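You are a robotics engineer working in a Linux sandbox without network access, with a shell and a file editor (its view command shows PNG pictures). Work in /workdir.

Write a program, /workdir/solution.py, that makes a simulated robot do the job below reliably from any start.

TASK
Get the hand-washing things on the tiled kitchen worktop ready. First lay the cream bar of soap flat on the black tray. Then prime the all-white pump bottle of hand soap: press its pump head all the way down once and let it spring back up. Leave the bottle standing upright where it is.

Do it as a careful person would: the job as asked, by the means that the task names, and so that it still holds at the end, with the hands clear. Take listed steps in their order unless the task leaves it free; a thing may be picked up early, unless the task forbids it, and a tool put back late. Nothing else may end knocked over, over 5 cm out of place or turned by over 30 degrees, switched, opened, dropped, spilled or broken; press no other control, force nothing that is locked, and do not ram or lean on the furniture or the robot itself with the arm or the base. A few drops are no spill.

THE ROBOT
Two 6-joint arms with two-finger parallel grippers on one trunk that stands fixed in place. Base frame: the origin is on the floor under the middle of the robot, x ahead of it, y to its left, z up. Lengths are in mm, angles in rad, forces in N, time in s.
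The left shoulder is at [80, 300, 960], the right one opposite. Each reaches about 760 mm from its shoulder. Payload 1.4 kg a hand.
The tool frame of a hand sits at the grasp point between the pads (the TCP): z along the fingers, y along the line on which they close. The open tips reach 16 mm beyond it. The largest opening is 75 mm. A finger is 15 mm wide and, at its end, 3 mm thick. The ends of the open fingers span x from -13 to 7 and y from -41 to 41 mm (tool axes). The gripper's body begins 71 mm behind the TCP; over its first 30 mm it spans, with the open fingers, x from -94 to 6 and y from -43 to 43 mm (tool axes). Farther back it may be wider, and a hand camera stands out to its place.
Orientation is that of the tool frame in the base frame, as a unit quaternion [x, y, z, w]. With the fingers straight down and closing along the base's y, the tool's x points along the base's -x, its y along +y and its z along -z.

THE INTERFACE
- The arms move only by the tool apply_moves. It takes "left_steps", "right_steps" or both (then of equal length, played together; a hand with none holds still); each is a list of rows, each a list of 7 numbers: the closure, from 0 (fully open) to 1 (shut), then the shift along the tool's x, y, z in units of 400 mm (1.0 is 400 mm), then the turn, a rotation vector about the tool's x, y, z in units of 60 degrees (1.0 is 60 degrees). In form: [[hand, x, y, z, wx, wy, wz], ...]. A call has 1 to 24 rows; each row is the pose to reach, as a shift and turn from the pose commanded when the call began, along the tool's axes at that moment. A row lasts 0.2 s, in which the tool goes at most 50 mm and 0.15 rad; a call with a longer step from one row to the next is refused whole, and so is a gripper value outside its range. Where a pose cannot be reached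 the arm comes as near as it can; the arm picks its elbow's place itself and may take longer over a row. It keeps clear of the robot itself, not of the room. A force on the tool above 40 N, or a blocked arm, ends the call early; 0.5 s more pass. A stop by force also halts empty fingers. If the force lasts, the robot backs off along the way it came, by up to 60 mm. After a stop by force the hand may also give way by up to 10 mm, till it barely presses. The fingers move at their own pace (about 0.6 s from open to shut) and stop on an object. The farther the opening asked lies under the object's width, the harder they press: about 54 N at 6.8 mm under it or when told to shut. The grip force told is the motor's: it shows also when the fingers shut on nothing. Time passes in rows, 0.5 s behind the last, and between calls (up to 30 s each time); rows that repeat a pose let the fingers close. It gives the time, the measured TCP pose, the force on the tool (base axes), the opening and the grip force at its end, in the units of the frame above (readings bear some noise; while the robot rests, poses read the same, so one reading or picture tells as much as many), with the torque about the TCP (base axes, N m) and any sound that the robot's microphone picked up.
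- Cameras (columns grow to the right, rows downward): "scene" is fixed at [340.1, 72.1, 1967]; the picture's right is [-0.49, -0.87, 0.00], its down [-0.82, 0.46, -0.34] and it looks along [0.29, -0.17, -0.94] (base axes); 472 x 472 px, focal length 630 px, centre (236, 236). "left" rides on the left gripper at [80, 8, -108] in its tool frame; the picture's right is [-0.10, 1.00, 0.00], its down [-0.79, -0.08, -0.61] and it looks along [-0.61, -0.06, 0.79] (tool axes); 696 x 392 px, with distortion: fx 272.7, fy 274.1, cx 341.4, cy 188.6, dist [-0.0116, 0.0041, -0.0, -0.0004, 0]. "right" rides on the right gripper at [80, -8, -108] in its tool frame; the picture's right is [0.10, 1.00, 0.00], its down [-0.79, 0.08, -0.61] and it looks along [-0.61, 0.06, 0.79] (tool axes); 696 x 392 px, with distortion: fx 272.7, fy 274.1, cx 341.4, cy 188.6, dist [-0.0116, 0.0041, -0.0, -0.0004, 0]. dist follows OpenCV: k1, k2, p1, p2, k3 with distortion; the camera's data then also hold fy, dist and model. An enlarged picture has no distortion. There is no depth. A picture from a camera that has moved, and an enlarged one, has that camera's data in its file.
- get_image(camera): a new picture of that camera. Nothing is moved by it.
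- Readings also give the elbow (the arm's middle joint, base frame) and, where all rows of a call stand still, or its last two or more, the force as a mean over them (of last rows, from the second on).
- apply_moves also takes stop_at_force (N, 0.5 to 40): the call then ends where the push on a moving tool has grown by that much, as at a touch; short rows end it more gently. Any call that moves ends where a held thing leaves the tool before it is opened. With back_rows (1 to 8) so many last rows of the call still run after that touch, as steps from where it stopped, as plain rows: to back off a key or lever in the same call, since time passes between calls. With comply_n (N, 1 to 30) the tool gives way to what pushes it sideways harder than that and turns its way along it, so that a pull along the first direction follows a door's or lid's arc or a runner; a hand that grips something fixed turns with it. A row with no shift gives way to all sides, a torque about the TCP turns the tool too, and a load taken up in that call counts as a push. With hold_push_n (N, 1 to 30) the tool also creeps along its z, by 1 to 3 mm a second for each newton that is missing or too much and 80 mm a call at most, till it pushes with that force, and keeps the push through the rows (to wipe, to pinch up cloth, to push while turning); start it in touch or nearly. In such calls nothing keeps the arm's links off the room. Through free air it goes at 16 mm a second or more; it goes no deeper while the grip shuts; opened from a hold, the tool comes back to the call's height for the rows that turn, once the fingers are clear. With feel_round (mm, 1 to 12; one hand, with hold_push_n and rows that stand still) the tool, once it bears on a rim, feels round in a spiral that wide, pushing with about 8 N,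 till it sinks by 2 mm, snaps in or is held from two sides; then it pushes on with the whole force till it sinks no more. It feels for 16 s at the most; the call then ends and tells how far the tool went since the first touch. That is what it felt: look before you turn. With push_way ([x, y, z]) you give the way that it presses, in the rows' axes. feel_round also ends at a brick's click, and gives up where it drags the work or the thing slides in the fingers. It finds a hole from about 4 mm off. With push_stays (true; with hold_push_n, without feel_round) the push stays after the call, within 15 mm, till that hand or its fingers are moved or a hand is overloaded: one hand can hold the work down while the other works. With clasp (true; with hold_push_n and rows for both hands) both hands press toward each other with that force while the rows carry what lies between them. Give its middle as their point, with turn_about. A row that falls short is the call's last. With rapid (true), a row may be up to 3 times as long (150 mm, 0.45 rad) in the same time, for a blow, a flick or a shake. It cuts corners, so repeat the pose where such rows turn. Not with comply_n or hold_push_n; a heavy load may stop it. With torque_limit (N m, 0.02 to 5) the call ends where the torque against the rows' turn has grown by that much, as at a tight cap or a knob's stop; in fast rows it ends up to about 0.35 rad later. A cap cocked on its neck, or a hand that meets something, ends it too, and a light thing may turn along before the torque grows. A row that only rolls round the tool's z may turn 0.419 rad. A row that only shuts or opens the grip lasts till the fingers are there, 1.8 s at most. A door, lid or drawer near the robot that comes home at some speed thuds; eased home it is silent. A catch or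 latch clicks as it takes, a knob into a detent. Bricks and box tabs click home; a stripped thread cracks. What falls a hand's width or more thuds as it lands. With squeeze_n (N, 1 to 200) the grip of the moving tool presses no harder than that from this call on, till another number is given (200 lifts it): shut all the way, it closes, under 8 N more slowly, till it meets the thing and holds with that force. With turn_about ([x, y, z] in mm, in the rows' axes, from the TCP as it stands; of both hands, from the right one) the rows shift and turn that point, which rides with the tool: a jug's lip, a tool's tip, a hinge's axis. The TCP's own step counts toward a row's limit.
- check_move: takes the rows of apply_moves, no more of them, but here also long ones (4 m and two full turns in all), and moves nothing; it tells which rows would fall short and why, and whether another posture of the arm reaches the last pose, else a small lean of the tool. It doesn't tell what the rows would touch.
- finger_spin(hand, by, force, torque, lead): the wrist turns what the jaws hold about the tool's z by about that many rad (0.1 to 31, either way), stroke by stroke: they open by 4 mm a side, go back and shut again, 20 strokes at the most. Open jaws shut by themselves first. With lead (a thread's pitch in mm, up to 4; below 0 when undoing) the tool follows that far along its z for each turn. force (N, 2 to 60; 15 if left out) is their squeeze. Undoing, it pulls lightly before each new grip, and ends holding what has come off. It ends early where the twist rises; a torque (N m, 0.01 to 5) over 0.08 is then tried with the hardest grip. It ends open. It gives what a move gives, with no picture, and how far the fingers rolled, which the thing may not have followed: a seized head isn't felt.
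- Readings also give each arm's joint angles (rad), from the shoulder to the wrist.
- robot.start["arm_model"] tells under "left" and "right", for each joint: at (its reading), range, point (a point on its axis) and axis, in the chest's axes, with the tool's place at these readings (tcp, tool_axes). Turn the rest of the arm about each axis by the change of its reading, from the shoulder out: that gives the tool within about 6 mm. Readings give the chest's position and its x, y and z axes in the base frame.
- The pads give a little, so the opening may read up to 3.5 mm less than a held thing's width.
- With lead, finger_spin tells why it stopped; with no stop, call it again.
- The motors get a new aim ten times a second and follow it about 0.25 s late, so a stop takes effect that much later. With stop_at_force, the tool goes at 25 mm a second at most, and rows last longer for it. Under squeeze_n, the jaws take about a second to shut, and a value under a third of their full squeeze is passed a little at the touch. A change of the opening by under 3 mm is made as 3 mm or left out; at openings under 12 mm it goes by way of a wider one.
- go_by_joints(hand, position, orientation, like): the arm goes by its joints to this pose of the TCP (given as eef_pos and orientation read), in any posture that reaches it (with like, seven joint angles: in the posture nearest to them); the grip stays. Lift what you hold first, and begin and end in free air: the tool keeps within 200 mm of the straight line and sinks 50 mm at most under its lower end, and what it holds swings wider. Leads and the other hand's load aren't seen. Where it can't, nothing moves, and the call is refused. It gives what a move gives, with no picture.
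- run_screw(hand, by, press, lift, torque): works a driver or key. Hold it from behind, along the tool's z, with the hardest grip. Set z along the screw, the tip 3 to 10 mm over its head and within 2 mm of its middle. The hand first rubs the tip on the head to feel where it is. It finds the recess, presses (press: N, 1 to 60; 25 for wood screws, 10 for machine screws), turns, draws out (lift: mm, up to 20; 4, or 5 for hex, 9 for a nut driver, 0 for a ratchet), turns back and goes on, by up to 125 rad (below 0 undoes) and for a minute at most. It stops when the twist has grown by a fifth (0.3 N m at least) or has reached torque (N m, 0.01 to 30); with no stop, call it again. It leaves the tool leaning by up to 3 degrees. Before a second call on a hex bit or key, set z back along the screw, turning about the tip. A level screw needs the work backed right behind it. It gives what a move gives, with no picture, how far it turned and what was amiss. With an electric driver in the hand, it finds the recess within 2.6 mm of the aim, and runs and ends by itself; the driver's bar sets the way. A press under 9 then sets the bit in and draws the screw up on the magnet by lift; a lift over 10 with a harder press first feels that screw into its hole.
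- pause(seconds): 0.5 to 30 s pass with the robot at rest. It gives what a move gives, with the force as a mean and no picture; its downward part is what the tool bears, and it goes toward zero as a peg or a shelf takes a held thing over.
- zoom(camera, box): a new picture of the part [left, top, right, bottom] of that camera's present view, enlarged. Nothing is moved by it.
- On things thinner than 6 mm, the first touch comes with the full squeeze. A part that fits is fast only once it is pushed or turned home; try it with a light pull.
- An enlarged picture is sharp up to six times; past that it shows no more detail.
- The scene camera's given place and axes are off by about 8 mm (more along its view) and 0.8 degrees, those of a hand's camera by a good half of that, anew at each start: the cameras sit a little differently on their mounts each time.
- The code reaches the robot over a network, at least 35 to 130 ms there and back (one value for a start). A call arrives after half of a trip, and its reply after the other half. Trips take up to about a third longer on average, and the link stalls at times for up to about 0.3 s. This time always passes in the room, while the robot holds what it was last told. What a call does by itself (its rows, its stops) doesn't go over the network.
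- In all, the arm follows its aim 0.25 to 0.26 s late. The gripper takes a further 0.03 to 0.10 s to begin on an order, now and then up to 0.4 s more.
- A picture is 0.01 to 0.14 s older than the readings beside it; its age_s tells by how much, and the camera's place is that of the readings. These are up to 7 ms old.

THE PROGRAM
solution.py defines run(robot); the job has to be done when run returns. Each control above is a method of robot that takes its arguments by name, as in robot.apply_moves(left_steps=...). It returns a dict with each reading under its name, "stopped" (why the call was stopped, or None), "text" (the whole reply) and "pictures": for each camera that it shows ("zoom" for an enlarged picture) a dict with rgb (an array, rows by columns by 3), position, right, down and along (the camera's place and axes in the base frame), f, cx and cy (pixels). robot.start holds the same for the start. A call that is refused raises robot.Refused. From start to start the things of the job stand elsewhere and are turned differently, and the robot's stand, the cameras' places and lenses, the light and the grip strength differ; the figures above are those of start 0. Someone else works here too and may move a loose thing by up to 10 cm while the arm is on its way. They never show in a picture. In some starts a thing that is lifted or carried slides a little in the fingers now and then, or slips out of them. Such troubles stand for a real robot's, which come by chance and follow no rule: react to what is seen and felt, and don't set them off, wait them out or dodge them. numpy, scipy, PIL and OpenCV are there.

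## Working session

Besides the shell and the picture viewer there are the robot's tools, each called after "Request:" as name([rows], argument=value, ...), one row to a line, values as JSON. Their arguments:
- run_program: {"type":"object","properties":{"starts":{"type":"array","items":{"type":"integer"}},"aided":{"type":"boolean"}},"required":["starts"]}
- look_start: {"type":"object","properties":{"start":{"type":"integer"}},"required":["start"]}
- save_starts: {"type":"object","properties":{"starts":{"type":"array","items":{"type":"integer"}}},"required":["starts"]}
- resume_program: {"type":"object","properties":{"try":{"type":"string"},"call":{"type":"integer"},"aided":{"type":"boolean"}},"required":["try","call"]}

Start 0 reads:
clock: 0.0
left_eef_pos: [398.2, 299.7, 891.9]
left_orientation: [0.006, 1.0, 0.005, 0.002]
left_force: [0.0, -0.5, 0.5]
left_torque: [-0.02, 0.03, -0.01]
left_opening: 74.9
left_finger_force: 0.1
left_joint angles: [0.007, 0.459, 0.0, 1.609, 1.066, 1.581, -0.005]
left_elbow: [196.9, 298.9, 1197.1]
right_eef_pos: [399.9, -302.1, 888.8]
right_orientation: [-0.001, 1.0, -0.002, 0.004]
right_force: [1.0, 0.3, -0.3]
right_torque: [0.04, -0.03, -0.02]
right_opening: 74.9
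right_finger_force: 0.0
right_joint angles: [-0.003, 0.468, 0.0, 1.611, 1.058, 1.574, -0.007]
right_elbow: [199.1, -301.1, 1195.9]
chest position: [0.0, -0.0, 959.8]
chest axes: [[1.0, 0.0, 0.0], [0.0, 1.0, 0.0], [0.0, 0.0, 1.0]]
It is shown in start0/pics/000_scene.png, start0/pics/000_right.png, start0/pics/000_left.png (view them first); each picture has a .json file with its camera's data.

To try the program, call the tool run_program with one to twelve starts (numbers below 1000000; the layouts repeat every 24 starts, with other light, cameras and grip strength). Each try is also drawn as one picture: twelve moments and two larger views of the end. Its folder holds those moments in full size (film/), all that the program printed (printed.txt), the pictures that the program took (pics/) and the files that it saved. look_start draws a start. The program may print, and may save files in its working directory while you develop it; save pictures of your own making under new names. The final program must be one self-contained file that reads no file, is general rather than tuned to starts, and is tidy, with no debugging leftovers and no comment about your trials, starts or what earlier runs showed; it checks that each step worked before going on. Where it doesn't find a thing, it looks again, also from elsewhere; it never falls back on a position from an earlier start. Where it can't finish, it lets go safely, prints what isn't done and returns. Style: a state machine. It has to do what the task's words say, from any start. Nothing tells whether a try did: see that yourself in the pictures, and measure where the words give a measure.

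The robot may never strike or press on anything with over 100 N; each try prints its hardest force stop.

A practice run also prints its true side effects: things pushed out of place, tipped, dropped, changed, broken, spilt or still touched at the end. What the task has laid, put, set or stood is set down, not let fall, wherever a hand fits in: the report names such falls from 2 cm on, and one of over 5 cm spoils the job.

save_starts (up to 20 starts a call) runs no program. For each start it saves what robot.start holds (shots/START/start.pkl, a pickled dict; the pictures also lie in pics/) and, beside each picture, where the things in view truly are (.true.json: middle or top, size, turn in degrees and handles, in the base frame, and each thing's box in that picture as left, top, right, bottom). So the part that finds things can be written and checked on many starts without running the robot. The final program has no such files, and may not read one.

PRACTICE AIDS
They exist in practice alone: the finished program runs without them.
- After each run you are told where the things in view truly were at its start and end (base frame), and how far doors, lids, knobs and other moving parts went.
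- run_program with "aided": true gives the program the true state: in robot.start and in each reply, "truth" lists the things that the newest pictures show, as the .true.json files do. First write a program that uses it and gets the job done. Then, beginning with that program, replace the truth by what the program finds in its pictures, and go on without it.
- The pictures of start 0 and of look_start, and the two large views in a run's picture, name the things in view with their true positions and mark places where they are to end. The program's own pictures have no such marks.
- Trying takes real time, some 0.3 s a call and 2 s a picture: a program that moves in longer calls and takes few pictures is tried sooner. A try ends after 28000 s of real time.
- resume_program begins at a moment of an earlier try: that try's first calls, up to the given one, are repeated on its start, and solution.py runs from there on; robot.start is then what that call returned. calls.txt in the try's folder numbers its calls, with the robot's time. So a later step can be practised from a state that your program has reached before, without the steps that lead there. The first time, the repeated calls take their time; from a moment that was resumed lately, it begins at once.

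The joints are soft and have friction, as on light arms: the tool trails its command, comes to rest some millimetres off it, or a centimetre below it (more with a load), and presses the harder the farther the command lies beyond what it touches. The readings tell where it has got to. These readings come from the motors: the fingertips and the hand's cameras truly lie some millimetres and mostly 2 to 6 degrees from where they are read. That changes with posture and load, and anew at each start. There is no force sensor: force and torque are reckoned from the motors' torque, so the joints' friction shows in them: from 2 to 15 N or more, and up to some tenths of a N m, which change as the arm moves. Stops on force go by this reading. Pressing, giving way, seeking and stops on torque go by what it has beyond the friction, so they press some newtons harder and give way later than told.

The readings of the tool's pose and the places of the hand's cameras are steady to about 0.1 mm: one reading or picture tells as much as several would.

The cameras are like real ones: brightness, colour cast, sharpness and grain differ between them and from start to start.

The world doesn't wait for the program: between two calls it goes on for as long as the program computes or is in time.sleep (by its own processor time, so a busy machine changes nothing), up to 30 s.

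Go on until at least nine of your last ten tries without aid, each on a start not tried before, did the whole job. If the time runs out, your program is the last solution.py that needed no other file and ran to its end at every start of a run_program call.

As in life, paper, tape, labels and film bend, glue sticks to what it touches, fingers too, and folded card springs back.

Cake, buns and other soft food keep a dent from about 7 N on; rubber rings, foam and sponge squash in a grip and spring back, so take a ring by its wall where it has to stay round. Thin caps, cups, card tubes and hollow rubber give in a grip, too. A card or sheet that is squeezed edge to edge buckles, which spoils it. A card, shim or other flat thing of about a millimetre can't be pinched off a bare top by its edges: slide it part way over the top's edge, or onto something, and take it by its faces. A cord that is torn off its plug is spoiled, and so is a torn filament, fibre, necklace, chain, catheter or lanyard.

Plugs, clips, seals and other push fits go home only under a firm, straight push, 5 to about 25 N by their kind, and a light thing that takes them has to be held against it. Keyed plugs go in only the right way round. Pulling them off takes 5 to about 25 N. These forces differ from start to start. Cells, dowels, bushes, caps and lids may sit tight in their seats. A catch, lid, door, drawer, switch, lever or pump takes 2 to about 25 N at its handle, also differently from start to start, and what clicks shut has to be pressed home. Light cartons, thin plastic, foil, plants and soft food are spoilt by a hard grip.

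```bash
cd /workdir; ls -laR . | head -50; cat start0/pics/*.json; python3 -V; nproc; free -g
```

```text
.:
total 16
drwxr-xr-x  4 agent agent 4096 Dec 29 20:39 .
drwxr-xr-x 22 root  root  4096 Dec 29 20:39 ..
drwxr-xr-x  2 agent agent 4096 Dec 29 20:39 pics
drwxr-xr-x  3 agent agent 4096 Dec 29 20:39 start0

./pics:
total 8
drwxr-xr-x 2 agent agent 4096 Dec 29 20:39 .
drwxr-xr-x 4 agent agent 4096 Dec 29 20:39 ..

./start0:
total 12
drwxr-xr-x 3 agent agent 4096 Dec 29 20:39 .
drwxr-xr-x 4 agent agent 4096 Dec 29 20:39 ..
drwxr-xr-x 2 agent agent 4096 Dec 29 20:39 pics

./start0/pics:
total 1104
drwxr-xr-x 2 agent agent   4096 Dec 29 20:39 .
drwxr-xr-x 3 agent agent   4096 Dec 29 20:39 ..
-rw-r--r-- 1 agent agent    269 Jan  1  1970 000_left.json
-rw-r--r-- 1 agent agent 326499 Jan  1  1970 000_left.png
-rw-r--r-- 1 agent agent    272 Jan  1  1970 000_right.json
-rw-r--r-- 1 agent agent 333740 Jan  1  1970 000_right.png
-rw-r--r-- 1 agent agent    194 Jan  1  1970 000_scene.json
-rw-r--r-- 1 agent agent 446152 Jan  1  1970 000_scene.png
{"position": [317.6, 307.6, 999.5], "right": [0.1087, 0.994, 0.01], "down": [0.7816, -0.0917, 0.6169], "along": [0.6142, -0.0593, -0.787], "f": 272.7, "cx": 341.4, "cy": 188.6, "fy": 274.1, "dist": [-0.0116, 0.0041, -0.0, -0.0004, 0], "model": "radial", "age_s": 0.019}{"position": [319.3, -308.9, 996.3], "right": [-0.1002, 0.995, -0.0045], "down": [0.7818, 0.0815, 0.6182], "along": [0.6155, 0.0585, -0.786], "f": 272.7, "cx": 341.4, "cy": 188.6, "fy": 274.1, "dist": [-0.0116, 0.0041, -0.0, -0.0004, 0], "model": "radial", "age_s": 0.023}{"position": [340.1, 72.1, 1967.0], "right": [-0.4925, -0.8703, 0.0], "down": [-0.8191, 0.4635, -0.3381], "along": [0.2943, -0.1665, -0.9411], "f": 630.3, "cx": 236.0, "cy": 236.0, "age_s": 0.1}Python 3.13.15
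2
               total        used        free      shared  buff/cache   available
Mem:               3           0           3           0           0           3
Swap:              0           0           0
```

View /workdir/start0/pics/000_scene.png

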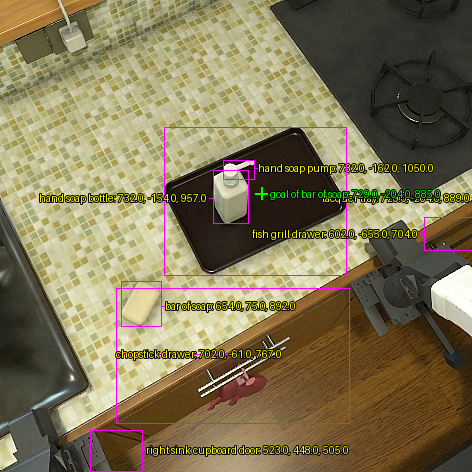

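View /workdir/start0/pics/000_right.png

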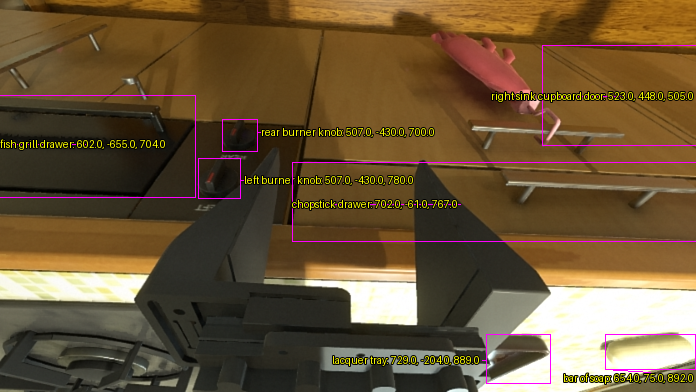

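View /workdir/start0/pics/000_left.png

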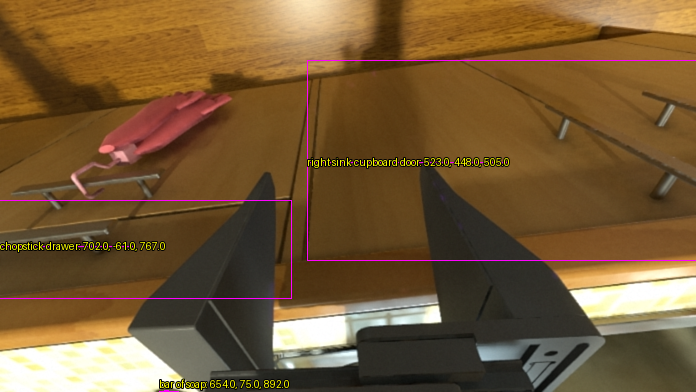

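Request:
save_starts(starts=[0,1,2,3,4,5,6,7,8,9,10,11,12,13,14,15,16,17,18,19])

```text
shots/0: start.pkl, pics/000_scene.true.json, pics/000_right.true.json, pics/000_left.true.json
shots/1: start.pkl, pics/000_scene.true.json, pics/000_right.true.json, pics/000_left.true.json
shots/2: start.pkl, pics/000_scene.true.json, pics/000_right.true.json, pics/000_left.true.json
shots/3: start.pkl, pics/000_scene.true.json, pics/000_right.true.json, pics/000_left.true.json
shots/4: start.pkl, pics/000_scene.true.json, pics/000_right.true.json, pics/000_left.true.json
shots/5: start.pkl, pics/000_scene.true.json, pics/000_right.true.json, pics/000_left.true.json
shots/6: start.pkl, pics/000_scene.true.json, pics/000_right.true.json, pics/000_left.true.json
shots/7: start.pkl, pics/000_scene.true.json, pics/000_right.true.json, pics/000_left.true.json
shots/8: start.pkl, pics/000_scene.true.json, pics/000_right.true.json, pics/000_left.true.json
shots/9: start.pkl, pics/000_scene.true.json, pics/000_right.true.json, pics/000_left.true.json
shots/10: start.pkl, pics/000_scene.true.json, pics/000_right.true.json, pics/000_left.true.json
shots/11: start.pkl, pics/000_scene.true.json, pics/000_right.true.json, pics/000_left.true.json
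shots/12: start.pkl, pics/000_scene.true.json, pics/000_right.true.json, pics/000_left.true.json
shots/13: start.pkl, pics/000_scene.true.json, pics/000_right.true.json, pics/000_left.true.json
shots/14: start.pkl, pics/000_scene.true.json, pics/000_right.true.json, pics/000_left.true.json
shots/15: start.pkl, pics/000_scene.true.json, pics/000_right.true.json, pics/000_left.true.json
shots/16: start.pkl, pics/000_scene.true.json, pics/000_right.true.json, pics/000_left.true.json
shots/17: start.pkl, pics/000_scene.true.json, pics/000_right.true.json, pics/000_left.true.json
shots/18: start.pkl, pics/000_scene.true.json, pics/000_right.true.json, pics/000_left.true.json
shots/19: start.pkl, pics/000_scene.true.json, pics/000_right.true.json, pics/000_left.true.json
```

```bash
cd /workdir; ls -R shots/0; cat shots/0/pics/000_scene.true.json; echo; python3 -c "
import pickle
d=pickle.load(open('shots/0/start.pkl','rb'))
for k,v in d.items():
    if k=='pictures':
        for c,p in v.items(): print(c,{a:(b if a!='rgb' else b.shape) for a,b in p.items()})
    else: print(k,repr(v))
"; pip list 2>/dev/null
```

```text
shots/0:
pics
start.pkl

shots/0/pics:
000_left.json
000_left.png
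000_left.true.json
000_right.json
000_right.png
000_right.true.json
000_scene.json
000_scene.png
000_scene.true.json
{"time_s": 0.0, "things": [{"name": "bar of soap", "centre": [654.0, 75.0, 892.0], "size": [75.0, 48.0, 24.0], "yaw": -56.0, "tilt": 0, "foot_top_z": [880.0, 904.0], "box": [121, 281, 161, 326]}, {"name": "tea tray", "top": [729.0, -204.0, 885.0], "size": [290.0, 190.0], "yaw": 86.0}, {"name": "hand soap pump", "centre": [732.0, -162.0, 1050.0], "handles": [[732.0, -154.0, 1057.0]], "moves": "slides", "axis": [0.0, 0.0, -1.0], "now": -0.0, "shut_open": [0.0, 13.0], "box": [223, 160, 254, 179]}, {"name": "left burner knob", "centre": [507.0, -430.0, 780.0], "handles": [[500.0, -430.0, 780.0]], "moves": "turns", "axis": [1.0, 0.0, 0.0], "pivot": [515.0, -430.0, 780.0], "now": -0.0, "shut_open": [0.0, 150.0]}, {"name": "rear burner knob", "centre": [507.0, -430.0, 700.0], "handles": [[500.0, -430.0, 700.0]], "moves": "turns", "axis": [1.0, 0.0, 0.0], "pivot": [515.0, -430.0, 700.0], "now": 0.0, "shut_open": [0.0, 150.0]}, {"name": "lacquer tray", "centre": [729.0, -204.0, 889.0], "size": [300.0, 200.0, 18.0], "yaw": 86.0, "tilt": 0, "foot_top_z": [880.0, 898.0], "box": [164, 127, 346, 275]}, {"name": "hand soap bottle", "centre": [732.0, -154.0, 957.0], "size": [50.0, 50.0, 144.0], "yaw": -3.0, "tilt": 0, "foot_top_z": [885.0, 1029.0], "box": [213, 170, 248, 223]}, {"name": "chopstick drawer", "centre": [702.0, -61.0, 767.0], "handles": [[482.0, -40.0, 785.0]], "moves": "slides", "axis": [-1.0, 0.0, 0.0], "now": 0.0, "shut_open": [0.0, 400.0], "box": [116, 288, 349, 423]}, {"name": "right sink cupboard door", "centre": [523.0, 448.0, 505.0], "handles": [[482.0, 588.0, 735.0]], "moves": "turns", "axis": [0.0, 0.0, 1.0], "pivot": [515.0, 255.0, 0.0], "now": 0.0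, "shut_open": [0.0, 100.0], "box": [90, 430, 142, 471]}, {"name": "fish grill drawer", "centre": [602.0, -655.0, 704.0], "handles": [[487.0, -655.0, 685.0]], "moves": "slides", "axis": [-1.0, 0.0, 0.0], "now": 0.0, "shut_open": [0.0, 320.0], "box": [424, 217, 472, 250]}]}
stopped None
text 'clock: 0.0\nleft_eef_pos: [398.2, 299.7, 891.9]\nleft_orientation: [0.006, 1.0, 0.005, 0.002]\nleft_force: [0.0, -0.5, 0.5]\nleft_torque: [-0.02, 0.03, -0.01]\nleft_opening: 74.9\nleft_finger_force: 0.1\nleft_joint angles: [0.007, 0.459, 0.0, 1.609, 1.066, 1.581, -0.005]\nleft_elbow: [196.9, 298.9, 1197.1]\nright_eef_pos: [399.9, -302.1, 888.8]\nright_orientation: [-0.001, 1.0, -0.002, 0.004]\nright_force: [1.0, 0.3, -0.3]\nright_torque: [0.04, -0.03, -0.02]\nright_opening: 74.9\nright_finger_force: 0.0\nright_joint angles: [-0.003, 0.468, 0.0, 1.611, 1.058, 1.574, -0.007]\nright_elbow: [199.1, -301.1, 1195.9]\nchest position: [0.0, -0.0, 959.8]\nchest axes: [[1.0, 0.0, 0.0], [0.0, 1.0, 0.0], [0.0, 0.0, 1.0]]'
clock 0.0
left_eef_pos [398.2, 299.7, 891.9]
left_orientation [0.006, 1.0, 0.005, 0.002]
left_force [0.0, -0.5, 0.5]
left_torque [-0.02, 0.03, -0.01]
left_opening 74.9
left_finger_force 0.1
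left_joint angles [0.007, 0.459, 0.0, 1.609, 1.066, 1.581, -0.005]
left_elbow [196.9, 298.9, 1197.1]
right_eef_pos [399.9, -302.1, 888.8]
right_orientation [-0.001, 1.0, -0.002, 0.004]
right_force [1.0, 0.3, -0.3]
right_torque [0.04, -0.03, -0.02]
right_opening 74.9
right_finger_force 0.0
right_joint angles [-0.003, 0.468, 0.0, 1.611, 1.058, 1.574, -0.007]
right_elbow [199.1, -301.1, 1195.9]
chest position [0.0, -0.0, 959.8]
chest axes [[1.0, 0.0, 0.0], [0.0, 1.0, 0.0], [0.0, 0.0, 1.0]]
scene {'position': array([ 340.1,   72.1, 1967. ]), 'right': array([-0.4925, -0.8703,  0.    ]), 'down': array([-0.8191,  0.4635, -0.3381]), 'along': array([ 0.2943, -0.1665, -0.9411]), 'f': 630.3, 'cx': 236.0, 'cy': 236.0, 'age_s': 0.1, 'rgb': (472, 472, 3)}
right {'position': array([ 319.3, -308.9,  996.3]), 'right': array([-0.1002,  0.995 , -0.0045]), 'down': array([0.7818, 0.0815, 0.6182]), 'along': array([ 0.6155,  0.0585, -0.786 ]), 'f': 272.7, 'cx': 341.4, 'cy': 188.6, 'fy': 274.1, 'dist': array([-0.0116,  0.0041, -0.    , -0.0004,  0.    ]), 'model': 'radial', 'age_s': 0.023, 'rgb': (392, 696, 3)}
left {'position': array([317.6, 307.6, 999.5]), 'right': array([0.1087, 0.994 , 0.01  ]), 'down': array([ 0.7816, -0.0917,  0.6169]), 'along': array([ 0.6142, -0.0593, -0.787 ]), 'f': 272.7, 'cx': 341.4, 'cy': 188.6, 'fy': 274.1, 'dist': array([-0.0116,  0.0041, -0.    , -0.0004,  0.    ]), 'model': 'radial', 'age_s': 0.019, 'rgb': (392, 696, 3)}
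arm_model {'left': {'at': [0.00663, 0.4592, 0.0, 1.60972, 1.06709, 1.58074, -0.00524], 'range': [[-2.58309, 3.01942], [-1.53589, 2.05949], [0.0, 0.0], [0.03491, 3.05433], [-1.53589, 1.53589], [0.03491, 3.10669], [-2.05949, 2.05949]], 'point': [[60.0, 300.0, -40.9], [80.0, 299.8, 0.0], [80.0, 299.8, 0.0], [197.0, 299.1, 236.7], [440.9, 297.5, 172.3], [480.8, 297.2, 98.6], [441.5, 297.8, 63.0]], 'axis': [[0.0, 0.0, -1.0], [0.0066, 1.0, 0.0], [0.0, 0.0, 0.0], [0.0066, 1.0, 0.0], [0.0066, 1.0, 0.0], [1.0, -0.0066, 0.0057], [-0.0058, -0.0099, 0.9999]], 'slides': [False, False, False, False, False, False, False], 'tcp': [398.3, 299.7, -68.2], 'tool_axes': [[-0.9999, 0.0118, -0.0056], [0.0117, 0.9999, 0.01], [0.0058, 0.0099, -0.9999]]}, 'right': {'at': [-0.00401, 0.46722, 0.0, 1.61007, 1.05767, 1.57376, -0.00663], 'range': [[-2.58309, 3.01942], [-1.53589, 2.05949], [0.0, 0.0], [0.03491, 3.05433], [-1.53589, 1.53589], [0.03491, 3.10669], [-2.05949, 2.05949]], 'point': [[60.0, -300.0, -40.9], [80.0, -300.1, 0.0], [80.0, -300.1, 0.0], [198.9, -300.5, 235.7], [442.3, -301.5, 169.3], [482.2, -301.7, 95.5], [443.0, -301.6, 60.0]], 'axis': [[0.0, 0.0, 1.0], [0.004, 1.0, 0.0], [0.0, 0.0, 0.0], [0.004, 1.0, 0.0], [0.004, 1.0, 0.0], [-1.0, 0.004, -0.0066], [0.0065, -0.0029, -1.0]], 'slides': [False, False, False, False, False, False, False], 'tcp': [399.8, -302.1, -71.3], 'tool_axes': [[-1.0, -0.0026, -0.0065], [-0.0025, 1.0, -0.0029], [0.0065, -0.0029, -1.0]]}}
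```

Request:
save_starts(starts=[20,21,22,23,24,25,26,27,28,29,30,31,32,33,34,35,36,37,38,39])

```text
shots/20: start.pkl, pics/000_scene.true.json, pics/000_right.true.json, pics/000_left.true.json
shots/21: start.pkl, pics/000_scene.true.json, pics/000_right.true.json, pics/000_left.true.json
shots/22: start.pkl, pics/000_scene.true.json, pics/000_right.true.json, pics/000_left.true.json
shots/23: start.pkl, pics/000_scene.true.json, pics/000_right.true.json, pics/000_left.true.json
shots/24: start.pkl, pics/000_scene.true.json, pics/000_right.true.json, pics/000_left.true.json
shots/25: start.pkl, pics/000_scene.true.json, pics/000_right.true.json, pics/000_left.true.json
shots/26: start.pkl, pics/000_scene.true.json, pics/000_right.true.json, pics/000_left.true.json
shots/27: start.pkl, pics/000_scene.true.json, pics/000_right.true.json, pics/000_left.true.json
shots/28: start.pkl, pics/000_scene.true.json, pics/000_right.true.json, pics/000_left.true.json
shots/29: start.pkl, pics/000_scene.true.json, pics/000_right.true.json, pics/000_left.true.json
shots/30: start.pkl, pics/000_scene.true.json, pics/000_right.true.json, pics/000_left.true.json
shots/31: start.pkl, pics/000_scene.true.json, pics/000_right.true.json, pics/000_left.true.json
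shots/32: start.pkl, pics/000_scene.true.json, pics/000_right.true.json, pics/000_left.true.json
shots/33: start.pkl, pics/000_scene.true.json, pics/000_right.true.json, pics/000_left.true.json
shots/34: start.pkl, pics/000_scene.true.json, pics/000_right.true.json, pics/000_left.true.json
shots/35: start.pkl, pics/000_scene.true.json, pics/000_right.true.json, pics/000_left.true.json
shots/36: start.pkl, pics/000_scene.true.json, pics/000_right.true.json, pics/000_left.true.json
shots/37: start.pkl, pics/000_scene.true.json, pics/000_right.true.json, pics/000_left.true.json
shots/38: start.pkl, pics/000_scene.true.json, pics/000_right.true.json, pics/000_left.true.json
shots/39: start.pkl, pics/000_scene.true.json, pics/000_right.true.json, pics/000_left.true.json
```

```bash
cd /workdir; mkdir -p tools view; cat > tools/mont.py <<'E'
import pickle,sys,numpy as np,cv2
def mont(ims,cols,labels=None):
    h=max(i.shape[0] for i in ims); w=max(i.shape[1] for i in ims)
    rows=(len(ims)+cols-1)//cols
    M=np.zeros((rows*h,cols*w,3),np.uint8)
    for k,i in enumerate(ims):
        i=np.ascontiguousarray(i).copy()
        if labels: cv2.putText(i,str(labels[k]),(4,18),0,0.6,(255,0,255),2)
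        M[k//cols*h:k//cols*h+i.shape[0],k%cols*w:k%cols*w+i.shape[1]]=i
    return M
def save(n,rgb): cv2.imwrite(n,cv2.cvtColor(rgb,cv2.COLOR_RGB2BGR))
E
python3 -c "
import sys; sys.path.insert(0,'tools')
from mont import *
for b in range(2):
    S=range(b*12,b*12+12)
    save(f'view/m{b}.png',mont([pickle.load(open(f'shots/{s}/start.pkl','rb'))['pictures']['scene']['rgb'] for s in S],4,list(S)))
"
python3 - <<'E'
import json,pickle
for s in range(40):
    d=pickle.load(open(f'/workdir/shots/{s}/start.pkl','rb'))
    t=json.load(open(f'/workdir/shots/{s}/pics/000_scene.true.json'))['things']
    p=d['pictures']['scene']
    print(s,'cam',p['position'],p['f'],p['rgb'].shape,'chest',d['chest position'], d['left_eef_pos'])
    for x in t:
        if any(k in x['name'] for k in('drawer','knob','door')): continue
        print('    ',x['name'],x.get('centre',x.get('top')),x.get('size'),x.get('yaw'),x.get('handles',''),x.get('shut_open',''))
E
```

```text
0 cam [ 340.1   72.1 1967. ] 630.3 (472, 472, 3) chest [0.0, -0.0, 959.8] [398.2, 299.7, 891.9]
     bar of soap [654.0, 75.0, 892.0] [75.0, 48.0, 24.0] -56.0  
     tea tray [729.0, -204.0, 885.0] [290.0, 190.0] 86.0  
     hand soap pump [732.0, -162.0, 1050.0] None None [[732.0, -154.0, 1057.0]] [0.0, 13.0]
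     lacquer tray [729.0, -204.0, 889.0] [300.0, 200.0, 18.0] 86.0  
     hand soap bottle [732.0, -154.0, 957.0] [50.0, 50.0, 144.0] -3.0  
1 cam [ 582.9  343.3 1912.1] 612.7 (472, 472, 3) chest [0.1, -0.0, 960.0] [394.5, 299.1, 888.4]
     bar of soap [548.0, 132.0, 893.0] [75.0, 48.0, 24.0] -11.0  
     tea tray [726.0, -115.0, 885.0] [290.0, 190.0] -106.0  
     hand soap pump [715.0, -155.0, 1050.0] None None [[712.0, -163.0, 1057.0]] [0.0, 13.0]
     hand soap bottle [712.0, -163.0, 957.0] [50.0, 50.0, 144.0] 164.0  
     lacquer tray [726.0, -115.0, 889.0] [300.0, 200.0, 18.0] -106.0  
2 cam [ 593.2 -143.8 2022.4] 648.4 (472, 472, 3) chest [-0.0, 0.0, 960.1] [393.6, 299.5, 890.6]
     bar of soap [627.0, 86.0, 892.0] [75.0, 48.0, 24.0] -134.0  
     tea tray [636.0, -260.0, 886.0] [290.0, 190.0] -77.0  
     hand soap pump [646.0, -301.0, 1051.0] None None [[648.0, -309.0, 1057.0]] [0.0, 13.0]
     lacquer tray [636.0, -260.0, 890.0] [300.0, 200.0, 18.0] -77.0  
     hand soap bottle [647.0, -309.0, 957.0] [50.0, 50.0, 144.0] -167.0  
3 cam [ 472.4  -44.7 2004.6] 607.9 (472, 472, 3) chest [0.1, 0.0, 959.8] [397.6, 301.1, 885.4]
     bar of soap [633.0, 73.0, 892.0] [75.0, 48.0, 24.0] 159.0  
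     tea tray [655.0, -214.0, 885.0] [290.0, 190.0] -99.0  
     hand soap pump [648.0, -255.0, 1050.0] None None [[647.0, -263.0, 1057.0]] [0.0, 13.0]
     hand soap bottle [647.0, -263.0, 957.0] [50.0, 50.0, 144.0] 171.0  
     lacquer tray [655.0, -214.0, 889.0] [300.0, 200.0, 18.0] -99.0  
4 cam [ 281.9  119.8 1943.5] 481.0 (472, 472, 3) chest [-0.1, 0.1, 960.0] [397.4, 297.2, 886.2]
     bar of soap [648.0, 49.0, 892.0] [75.0, 48.0, 24.0] 23.0  
     tea tray [637.0, -198.0, 886.0] [290.0, 190.0] -61.0  
     hand soap pump [658.0, -234.0, 1051.0] None None [[662.0, -242.0, 1057.0]] [0.0, 13.0]
     lacquer tray [637.0, -198.0, 890.0] [300.0, 200.0, 18.0] -61.0  
     hand soap bottle [662.0, -242.0, 957.0] [50.0, 50.0, 144.0] -150.0  
5 cam [ 218.4  -21.7 1905. ] 643.0 (472, 472, 3) chest [-0.0, -0.0, 959.9] [398.1, 299.4, 885.2]
     bar of soap [551.0, 111.0, 893.0] [75.0, 48.0, 24.0] 147.0  
     tea tray [652.0, -134.0, 886.0] [290.0, 190.0] 30.0  
     hand soap pump [689.0, -113.0, 1051.0] None None [[696.0, -109.0, 1057.0]] [0.0, 13.0]
     lacquer tray [652.0, -134.0, 890.0] [300.0, 200.0, 18.0] 30.0  
     hand soap bottle [695.0, -109.0, 957.0] [50.0, 50.0, 144.0] -60.0  
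6 cam [ 411.6  246.9 1929. ] 648.4 (472, 472, 3) chest [0.0, 0.0, 959.8] [395.8, 302.6, 885.7]
     bar of soap [663.0, 4.0, 892.0] [75.0, 48.0, 24.0] -63.0  
     tea tray [630.0, -183.0, 886.0] [290.0, 190.0] 175.0  
     hand soap pump [589.0, -179.0, 1051.0] None None [[581.0, -178.0, 1058.0]] [0.0, 13.0]
     hand soap bottle [580.0, -178.0, 958.0] [50.0, 50.0, 144.0] 85.0  
     lacquer tray [630.0, -183.0, 890.0] [300.0, 200.0, 18.0] 175.0  
7 cam [ 523.1 -283.7 1942.2] 648.4 (472, 472, 3) chest [0.1, -0.0, 959.9] [395.9, 301.5, 886.2]
     bar of soap [662.0, 118.0, 892.0] [75.0, 48.0, 24.0] -5.0  
     tea tray [701.0, -107.0, 885.0] [290.0, 190.0] -91.0  
     hand soap pump [700.0, -149.0, 1050.0] None None [[700.0, -157.0, 1057.0]] [0.0, 13.0]
     hand soap bottle [700.0, -157.0, 957.0] [50.0, 50.0, 144.0] 179.0  
     lacquer tray [701.0, -107.0, 889.0] [300.0, 200.0, 18.0] -91.0  
8 cam [ 312.6 -245.9 2311.2] 648.4 (472, 472, 3) chest [0.1, -0.2, 959.9] [397.4, 297.8, 884.9]
     bar of soap [769.0, 171.0, 892.0] [75.0, 48.0, 24.0] -94.0  
     tea tray [623.0, -199.0, 886.0] [290.0, 190.0] -55.0  
     hand soap pump [648.0, -233.0, 1051.0] None None [[652.0, -240.0, 1057.0]] [0.0, 13.0]
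     lacquer tray [623.0, -199.0, 890.0] [300.0, 200.0, 18.0] -55.0  
     hand soap bottle [652.0, -240.0, 957.0] [50.0, 50.0, 144.0] -145.0  
9 cam [ 595.    14.8 2025.8] 648.4 (472, 472, 3) chest [-0.1, -0.1, 959.9] [394.2, 300.2, 888.8]
     bar of soap [769.0, -13.0, 892.0] [75.0, 48.0, 24.0] -118.0  
     hand soap pump [645.0, -206.0, 1050.0] None None [[645.0, -198.0, 1057.0]] [0.0, 13.0]
     lacquer tray [644.0, -248.0, 889.0] [300.0, 200.0, 18.0] 88.0  
     hand soap bottle [645.0, -198.0, 957.0] [50.0, 50.0, 144.0] -1.0  
10 cam [ 358.1  123.4 1993.9] 648.4 (472, 472, 3) chest [0.1, 0.2, 959.9] [398.6, 297.3, 885.6]
     bar of soap [688.0, 63.0, 892.0] [75.0, 48.0, 24.0] 122.0  
     hand soap pump [657.0, -245.0, 1050.0] None None [[654.0, -237.0, 1057.0]] [0.0, 13.0]
     hand soap bottle [654.0, -237.0, 957.0] [50.0, 50.0, 144.0] 21.0  
     lacquer tray [672.0, -284.0, 889.0] [300.0, 200.0, 18.0] 111.0  
11 cam [ 401.4   26.6 1976.7] 648.4 (472, 472, 3) chest [0.0, 0.1, 960.1] [394.2, 300.9, 889.2]
     bar of soap [679.0, 39.0, 892.0] [75.0, 48.0, 24.0] 127.0  
     tea tray [636.0, -213.0, 886.0] [290.0, 190.0] -6.0  
     hand soap pump [678.0, -218.0, 1051.0] None None [[686.0, -219.0, 1057.0]] [0.0, 13.0]
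     lacquer tray [636.0, -213.0, 890.0] [300.0, 200.0, 18.0] -6.0  
     hand soap bottle [686.0, -219.0, 957.0] [50.0, 50.0, 144.0] -96.0  
12 cam [ 548.4  120.9 2001.2] 648.4 (472, 472, 3) chest [0.0, -0.1, 960.0] [396.8, 302.5, 885.4]
     bar of soap [632.0, 170.0, 892.0] [75.0, 48.0, 24.0] 79.0  
     hand soap pump [668.0, -139.0, 1050.0] None None [[665.0, -131.0, 1057.0]] [0.0, 13.0]
     lacquer tray [685.0, -177.0, 889.0] [300.0, 200.0, 18.0] 114.0  
     hand soap bottle [665.0, -131.0, 957.0] [50.0, 50.0, 144.0] 24.0  
13 cam [ 598.   174.5 1982.8] 648.4 (472, 472, 3) chest [-0.2, 0.1, 960.0] [398.4, 302.0, 885.5]
     bar of soap [658.0, 71.0, 892.0] [75.0, 48.0, 24.0] 37.0  
     tea tray [687.0, -121.0, 885.0] [290.0, 190.0] -180.0  
     hand soap pump [645.0, -121.0, 1050.0] None None [[637.0, -121.0, 1057.0]] [0.0, 13.0]
     hand soap bottle [637.0, -121.0, 957.0] [50.0, 50.0, 144.0] 90.0  
     lacquer tray [687.0, -121.0, 889.0] [300.0, 200.0, 18.0] -180.0  
14 cam [ 403.  -105.9 1972.4] 648.4 (472, 472, 3) chest [0.0, -0.1, 960.0] [397.8, 297.8, 884.8]
     bar of soap [765.0, 109.0, 892.0] [75.0, 48.0, 24.0] -111.0  
     tea tray [699.0, -100.0, 885.0] [290.0, 190.0] -10.0  
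     hand soap pump [740.0, -107.0, 1050.0] None None [[748.0, -108.0, 1057.0]] [0.0, 13.0]
     lacquer tray [699.0, -100.0, 889.0] [300.0, 200.0, 18.0] -10.0  
     hand soap bottle [748.0, -108.0, 957.0] [50.0, 50.0, 144.0] -100.0  
15 cam [ 476.3  -25.9 1999. ] 613.5 (472, 472, 3) chest [-0.0, -0.2, 960.0] [398.4, 296.7, 885.1]
     bar of soap [587.0, 75.0, 892.0] [75.0, 48.0, 24.0] 114.0  
     tea tray [742.0, -166.0, 885.0] [290.0, 190.0] 110.0  
     hand soap pump [728.0, -127.0, 1050.0] None None [[725.0, -119.0, 1057.0]] [0.0, 13.0]
     lacquer tray [742.0, -166.0, 889.0] [300.0, 200.0, 18.0] 110.0  
     hand soap bottle [725.0, -119.0, 957.0] [50.0, 50.0, 144.0] 20.0  
16 cam [ 411.3 -336.2 1959.9] 627.3 (472, 472, 3) chest [-0.1, -0.2, 959.9] [396.1, 298.5, 885.8]
     bar of soap [623.0, 64.0, 892.0] [75.0, 48.0, 24.0] 139.0  
     tea tray [739.0, -241.0, 885.0] [290.0, 190.0] 87.0  
     hand soap pump [741.0, -199.0, 1050.0] None None [[742.0, -191.0, 1057.0]] [0.0, 13.0]
     lacquer tray [739.0, -241.0, 889.0] [300.0, 200.0, 18.0] 87.0  
     hand soap bottle [742.0, -191.0, 957.0] [50.0, 50.0, 144.0] -3.0  
17 cam [ 264.7  126.2 2297.6] 648.4 (472, 472, 3) chest [-0.1, -0.1, 960.0] [398.0, 299.3, 885.1]
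     bar of soap [576.0, 88.0, 892.0] [75.0, 48.0, 24.0] 91.0  
     tea tray [783.0, -122.0, 885.0] [290.0, 190.0] -117.0  
     hand soap pump [764.0, -159.0, 1050.0] None None [[760.0, -166.0, 1057.0]] [0.0, 13.0]
     hand soap bottle [760.0, -166.0, 957.0] [50.0, 50.0, 144.0] 153.0  
     lacquer tray [783.0, -122.0, 889.0] [300.0, 200.0, 18.0] -117.0  
18 cam [ 405.  -165.4 1986.8] 569.8 (472, 472, 3) chest [0.2, -0.1, 960.1] [399.4, 298.2, 886.5]
     bar of soap [627.0, -74.0, 892.0] [75.0, 48.0, 24.0] -48.0  
     hand soap pump [612.0, -279.0, 1051.0] None None [[604.0, -280.0, 1058.0]] [0.0, 13.0]
     hand soap bottle [603.0, -280.0, 958.0] [50.0, 50.0, 144.0] 93.0  
     lacquer tray [653.0, -277.0, 890.0] [300.0, 200.0, 18.0] -177.0  
19 cam [ 392.5  199.3 1944.6] 648.4 (472, 472, 3) chest [0.0, 0.0, 960.0] [396.8, 300.7, 885.5]
     bar of soap [681.0, 184.0, 894.0] [75.0, 48.0, 24.0] -147.0  
     tea tray [659.0, -89.0, 886.0] [290.0, 190.0] 153.0  
     hand soap pump [622.0, -70.0, 1051.0] None None [[615.0, -67.0, 1058.0]] [0.0, 13.0]
     hand soap bottle [615.0, -67.0, 958.0] [50.0, 50.0, 144.0] 63.0  
     lacquer tray [659.0, -89.0, 890.0] [300.0, 200.0, 18.0] 153.0  
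20 cam [ 393.2   95.9 1971.2] 648.4 (472, 472, 3) chest [-0.1, -0.1, 960.1] [397.0, 299.7, 885.3]
     bar of soap [691.0, 161.0, 892.0] [75.0, 48.0, 24.0] 72.0  
     tea tray [709.0, -28.0, 885.0] [290.0, 190.0] 12.0  
     hand soap pump [750.0, -19.0, 1050.0] None None [[758.0, -18.0, 1057.0]] [0.0, 13.0]
     lacquer tray [709.0, -28.0, 889.0] [300.0, 200.0, 18.0] 12.0  
21 cam [ 504.3 -213.2 1985.6] 648.4 (472, 472, 3) chest [0.2, 0.0, 960.0] [397.7, 299.7, 885.4]
     bar of soap [626.0, 120.0, 892.0] [75.0, 48.0, 24.0] -63.0  
     tea tray [633.0, -220.0, 886.0] [290.0, 190.0] -155.0  
     hand soap pump [596.0, -238.0, 1051.0] None None [[588.0, -241.0, 1058.0]] [0.0, 13.0]
     hand soap bottle [588.0, -241.0, 958.0] [50.0, 50.0, 144.0] 115.0  
     lacquer tray [633.0, -220.0, 890.0] [300.0, 200.0, 18.0] -155.0  
22 cam [ 434.5  -60.3 1994.8] 648.4 (472, 472, 3) chest [0.0, -0.1, 959.9] [396.8, 301.3, 884.4]
     bar of soap [688.0, 101.0, 892.0] [75.0, 48.0, 24.0] -12.0  
     tea tray [794.0, -136.0, 885.0] [290.0, 190.0] -77.0  
     hand soap pump [804.0, -177.0, 1050.0] None None [[806.0, -185.0, 1057.0]] [0.0, 13.0]
     lacquer tray [794.0, -136.0, 889.0] [300.0, 200.0, 18.0] -77.0  
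     hand soap bottle [806.0, -185.0, 957.0] [50.0, 50.0, 144.0] -166.0  
23 cam [ 274.2  -47.4 1932.7] 648.4 (472, 472, 3) chest [0.1, -0.1, 959.9] [396.0, 302.3, 894.9]
     bar of soap [635.0, 108.0, 892.0] [75.0, 48.0, 24.0] -119.0  
     tea tray [670.0, -145.0, 886.0] [290.0, 190.0] 8.0  
     hand soap pump [712.0, -139.0, 1051.0] None None [[720.0, -138.0, 1057.0]] [0.0, 13.0]
     lacquer tray [670.0, -145.0, 890.0] [300.0, 200.0, 18.0] 8.0  
     hand soap bottle [720.0, -138.0, 957.0] [50.0, 50.0, 144.0] -82.0  
24 cam [ 544.6 -141.6 2007.1] 648.4 (472, 472, 3) chest [0.1, 0.0, 960.0] [398.1, 301.0, 891.0]
     bar of soap [654.0, 75.0, 892.0] [75.0, 48.0, 24.0] -56.0  
     tea tray [729.0, -204.0, 885.0] [290.0, 190.0] 86.0  
     hand soap pump [732.0, -162.0, 1050.0] None None [[732.0, -154.0, 1057.0]] [0.0, 13.0]
     lacquer tray [729.0, -204.0, 889.0] [300.0, 200.0, 18.0] 86.0  
     hand soap bottle [732.0, -154.0, 957.0] [50.0, 50.0, 144.0] -3.0  
25 cam [ 274.6 -251.9 2269. ] 648.4 (472, 472, 3) chest [0.2, 0.0, 959.9] [394.5, 301.3, 887.8]
     bar of soap [548.0, 132.0, 893.0] [75.0, 48.0, 24.0] -11.0  
     tea tray [726.0, -115.0, 885.0] [290.0, 190.0] -106.0  
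     hand soap pump [715.0, -155.0, 1050.0] None None [[712.0, -163.0, 1057.0]] [0.0, 13.0]
     hand soap bottle [712.0, -163.0, 957.0] [50.0, 50.0, 144.0] 164.0  
     lacquer tray [726.0, -115.0, 889.0] [300.0, 200.0, 18.0] -106.0  
26 cam [ 317.   -43.9 1987.1] 648.4 (472, 472, 3) chest [0.1, 0.1, 960.0] [395.3, 297.3, 891.3]
     bar of soap [627.0, 86.0, 892.0] [75.0, 48.0, 24.0] -134.0  
     tea tray [636.0, -260.0, 886.0] [290.0, 190.0] -77.0  
     hand soap pump [646.0, -301.0, 1051.0] None None [[648.0, -309.0, 1057.0]] [0.0, 13.0]
     lacquer tray [636.0, -260.0, 890.0] [300.0, 200.0, 18.0] -77.0  
     hand soap bottle [647.0, -309.0, 957.0] [50.0, 50.0, 144.0] -167.0  
27 cam [ 199.6  -84.7 2300.3] 648.4 (472, 472, 3) chest [-0.1, 0.1, 960.0] [397.3, 300.9, 886.0]
     bar of soap [633.0, 73.0, 892.0] [75.0, 48.0, 24.0] 159.0  
     tea tray [655.0, -214.0, 885.0] [290.0, 190.0] -99.0  
     hand soap pump [648.0, -255.0, 1050.0] None None [[647.0, -263.0, 1057.0]] [0.0, 13.0]
     hand soap bottle [647.0, -263.0, 957.0] [50.0, 50.0, 144.0] 171.0  
     lacquer tray [655.0, -214.0, 889.0] [300.0, 200.0, 18.0] -99.0  
28 cam [ 418.   -74.7 1995.9] 648.4 (472, 472, 3) chest [-0.1, 0.1, 959.9] [397.6, 301.1, 885.5]
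     bar of soap [648.0, 49.0, 892.0] [75.0, 48.0, 24.0] 23.0  
     tea tray [637.0, -198.0, 886.0] [290.0, 190.0] -61.0  
     hand soap pump [658.0, -234.0, 1051.0] None None [[662.0, -242.0, 1057.0]] [0.0, 13.0]
     lacquer tray [637.0, -198.0, 890.0] [300.0, 200.0, 18.0] -61.0  
     hand soap bottle [662.0, -242.0, 957.0] [50.0, 50.0, 144.0] -150.0  
29 cam [ 352.6  -86.  1948.4] 648.4 (472, 472, 3) chest [-0.0, -0.0, 960.1] [398.1, 300.9, 885.6]
     bar of soap [551.0, 111.0, 893.0] [75.0, 48.0, 24.0] 147.0  
     tea tray [652.0, -134.0, 886.0] [290.0, 190.0] 30.0  
     hand soap pump [689.0, -113.0, 1051.0] None None [[696.0, -109.0, 1057.0]] [0.0, 13.0]
     lacquer tray [652.0, -134.0, 890.0] [300.0, 200.0, 18.0] 30.0  
     hand soap bottle [695.0, -109.0, 957.0] [50.0, 50.0, 144.0] -60.0  
30 cam [ 243.1  -14.1 1915.9] 648.4 (472, 472, 3) chest [-0.2, 0.0, 960.1] [393.8, 297.0, 885.4]
     bar of soap [663.0, 4.0, 892.0] [75.0, 48.0, 24.0] -63.0  
     hand soap pump [589.0, -179.0, 1051.0] None None [[581.0, -178.0, 1058.0]] [0.0, 13.0]
     hand soap bottle [580.0, -178.0, 958.0] [50.0, 50.0, 144.0] 85.0  
     lacquer tray [630.0, -183.0, 890.0] [300.0, 200.0, 18.0] 175.0  
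31 cam [ 350.   180.9 1936.5] 620.5 (472, 472, 3) chest [-0.2, -0.1, 959.8] [395.8, 299.6, 886.2]
     bar of soap [662.0, 118.0, 892.0] [75.0, 48.0, 24.0] -5.0  
     tea tray [701.0, -107.0, 885.0] [290.0, 190.0] -91.0  
     hand soap pump [700.0, -149.0, 1050.0] None None [[700.0, -157.0, 1057.0]] [0.0, 13.0]
     hand soap bottle [700.0, -157.0, 957.0] [50.0, 50.0, 144.0] 179.0  
     lacquer tray [701.0, -107.0, 889.0] [300.0, 200.0, 18.0] -91.0  
32 cam [ 282.2   67.  1952.4] 586.9 (472, 472, 3) chest [-0.1, 0.1, 960.0] [397.6, 300.2, 885.2]
     bar of soap [769.0, 171.0, 892.0] [75.0, 48.0, 24.0] -94.0  
     tea tray [623.0, -199.0, 886.0] [290.0, 190.0] -55.0  
     hand soap pump [648.0, -233.0, 1051.0] None None [[652.0, -240.0, 1057.0]] [0.0, 13.0]
     lacquer tray [623.0, -199.0, 890.0] [300.0, 200.0, 18.0] -55.0  
     hand soap bottle [652.0, -240.0, 957.0] [50.0, 50.0, 144.0] -145.0  
33 cam [ 456.8   72.7 2009. ] 648.4 (472, 472, 3) chest [0.1, -0.0, 960.1] [394.5, 300.6, 888.8]
     bar of soap [769.0, -13.0, 892.0] [75.0, 48.0, 24.0] -118.0  
     hand soap pump [645.0, -206.0, 1050.0] None None [[645.0, -198.0, 1057.0]] [0.0, 13.0]
     lacquer tray [644.0, -248.0, 889.0] [300.0, 200.0, 18.0] 88.0  
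     hand soap bottle [645.0, -198.0, 957.0] [50.0, 50.0, 144.0] -1.0  
34 cam [ 422.4    8.6 2028.9] 648.4 (472, 472, 3) chest [-0.1, -0.0, 960.2] [398.5, 298.8, 885.8]
     bar of soap [688.0, 63.0, 892.0] [75.0, 48.0, 24.0] 122.0  
     hand soap pump [657.0, -245.0, 1050.0] None None [[654.0, -237.0, 1057.0]] [0.0, 13.0]
     hand soap bottle [654.0, -237.0, 957.0] [50.0, 50.0, 144.0] 21.0  
     lacquer tray [672.0, -284.0, 889.0] [300.0, 200.0, 18.0] 111.0  
35 cam [ 275.4  197.9 2286.3] 648.4 (472, 472, 3) chest [0.0, -0.0, 960.1] [393.5, 301.8, 893.6]
     bar of soap [679.0, 39.0, 892.0] [75.0, 48.0, 24.0] 127.0  
     tea tray [636.0, -213.0, 886.0] [290.0, 190.0] -6.0  
     hand soap pump [678.0, -218.0, 1051.0] None None [[686.0, -219.0, 1057.0]] [0.0, 13.0]
     lacquer tray [636.0, -213.0, 890.0] [300.0, 200.0, 18.0] -6.0  
     hand soap bottle [686.0, -219.0, 957.0] [50.0, 50.0, 144.0] -96.0  
36 cam [ 229.8 -165.9 2296.3] 648.4 (472, 472, 3) chest [0.1, 0.1, 960.0] [396.9, 299.6, 885.4]
     bar of soap [632.0, 170.0, 892.0] [75.0, 48.0, 24.0] 79.0  
     tea tray [685.0, -177.0, 885.0] [290.0, 190.0] 114.0  
     hand soap pump [668.0, -139.0, 1050.0] None None [[665.0, -131.0, 1057.0]] [0.0, 13.0]
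     lacquer tray [685.0, -177.0, 889.0] [300.0, 200.0, 18.0] 114.0  
     hand soap bottle [665.0, -131.0, 957.0] [50.0, 50.0, 144.0] 24.0  
37 cam [ 593.3  302.2 1945.4] 648.4 (472, 472, 3) chest [0.3, -0.1, 960.0] [398.3, 300.4, 885.5]
     bar of soap [658.0, 71.0, 892.0] [75.0, 48.0, 24.0] 37.0  
     tea tray [687.0, -121.0, 885.0] [290.0, 190.0] -180.0  
     hand soap pump [645.0, -121.0, 1050.0] None None [[637.0, -121.0, 1057.0]] [0.0, 13.0]
     hand soap bottle [637.0, -121.0, 957.0] [50.0, 50.0, 144.0] 90.0  
     lacquer tray [687.0, -121.0, 889.0] [300.0, 200.0, 18.0] -180.0  
38 cam [ 532.7  103.5 1998.3] 648.4 (472, 472, 3) chest [0.1, 0.0, 959.9] [397.7, 302.3, 883.6]
     bar of soap [765.0, 109.0, 892.0] [75.0, 48.0, 24.0] -111.0  
     tea tray [699.0, -100.0, 885.0] [290.0, 190.0] -10.0  
     hand soap pump [740.0, -107.0, 1050.0] None None [[748.0, -108.0, 1057.0]] [0.0, 13.0]
     lacquer tray [699.0, -100.0, 889.0] [300.0, 200.0, 18.0] -10.0  
     hand soap bottle [748.0, -108.0, 957.0] [50.0, 50.0, 144.0] -100.0  
39 cam [ 418.9 -138.1 1980.9] 634.0 (472, 472, 3) chest [0.1, -0.2, 959.8] [399.2, 300.3, 885.5]
     bar of soap [587.0, 75.0, 892.0] [75.0, 48.0, 24.0] 114.0  
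     tea tray [742.0, -166.0, 885.0] [290.0, 190.0] 110.0  
     hand soap pump [728.0, -127.0, 1050.0] None None [[725.0, -119.0, 1057.0]] [0.0, 13.0]
     lacquer tray [742.0, -166.0, 889.0] [300.0, 200.0, 18.0] 110.0  
     hand soap bottle [725.0, -119.0, 957.0] [50.0, 50.0, 144.0] 20.0  
```

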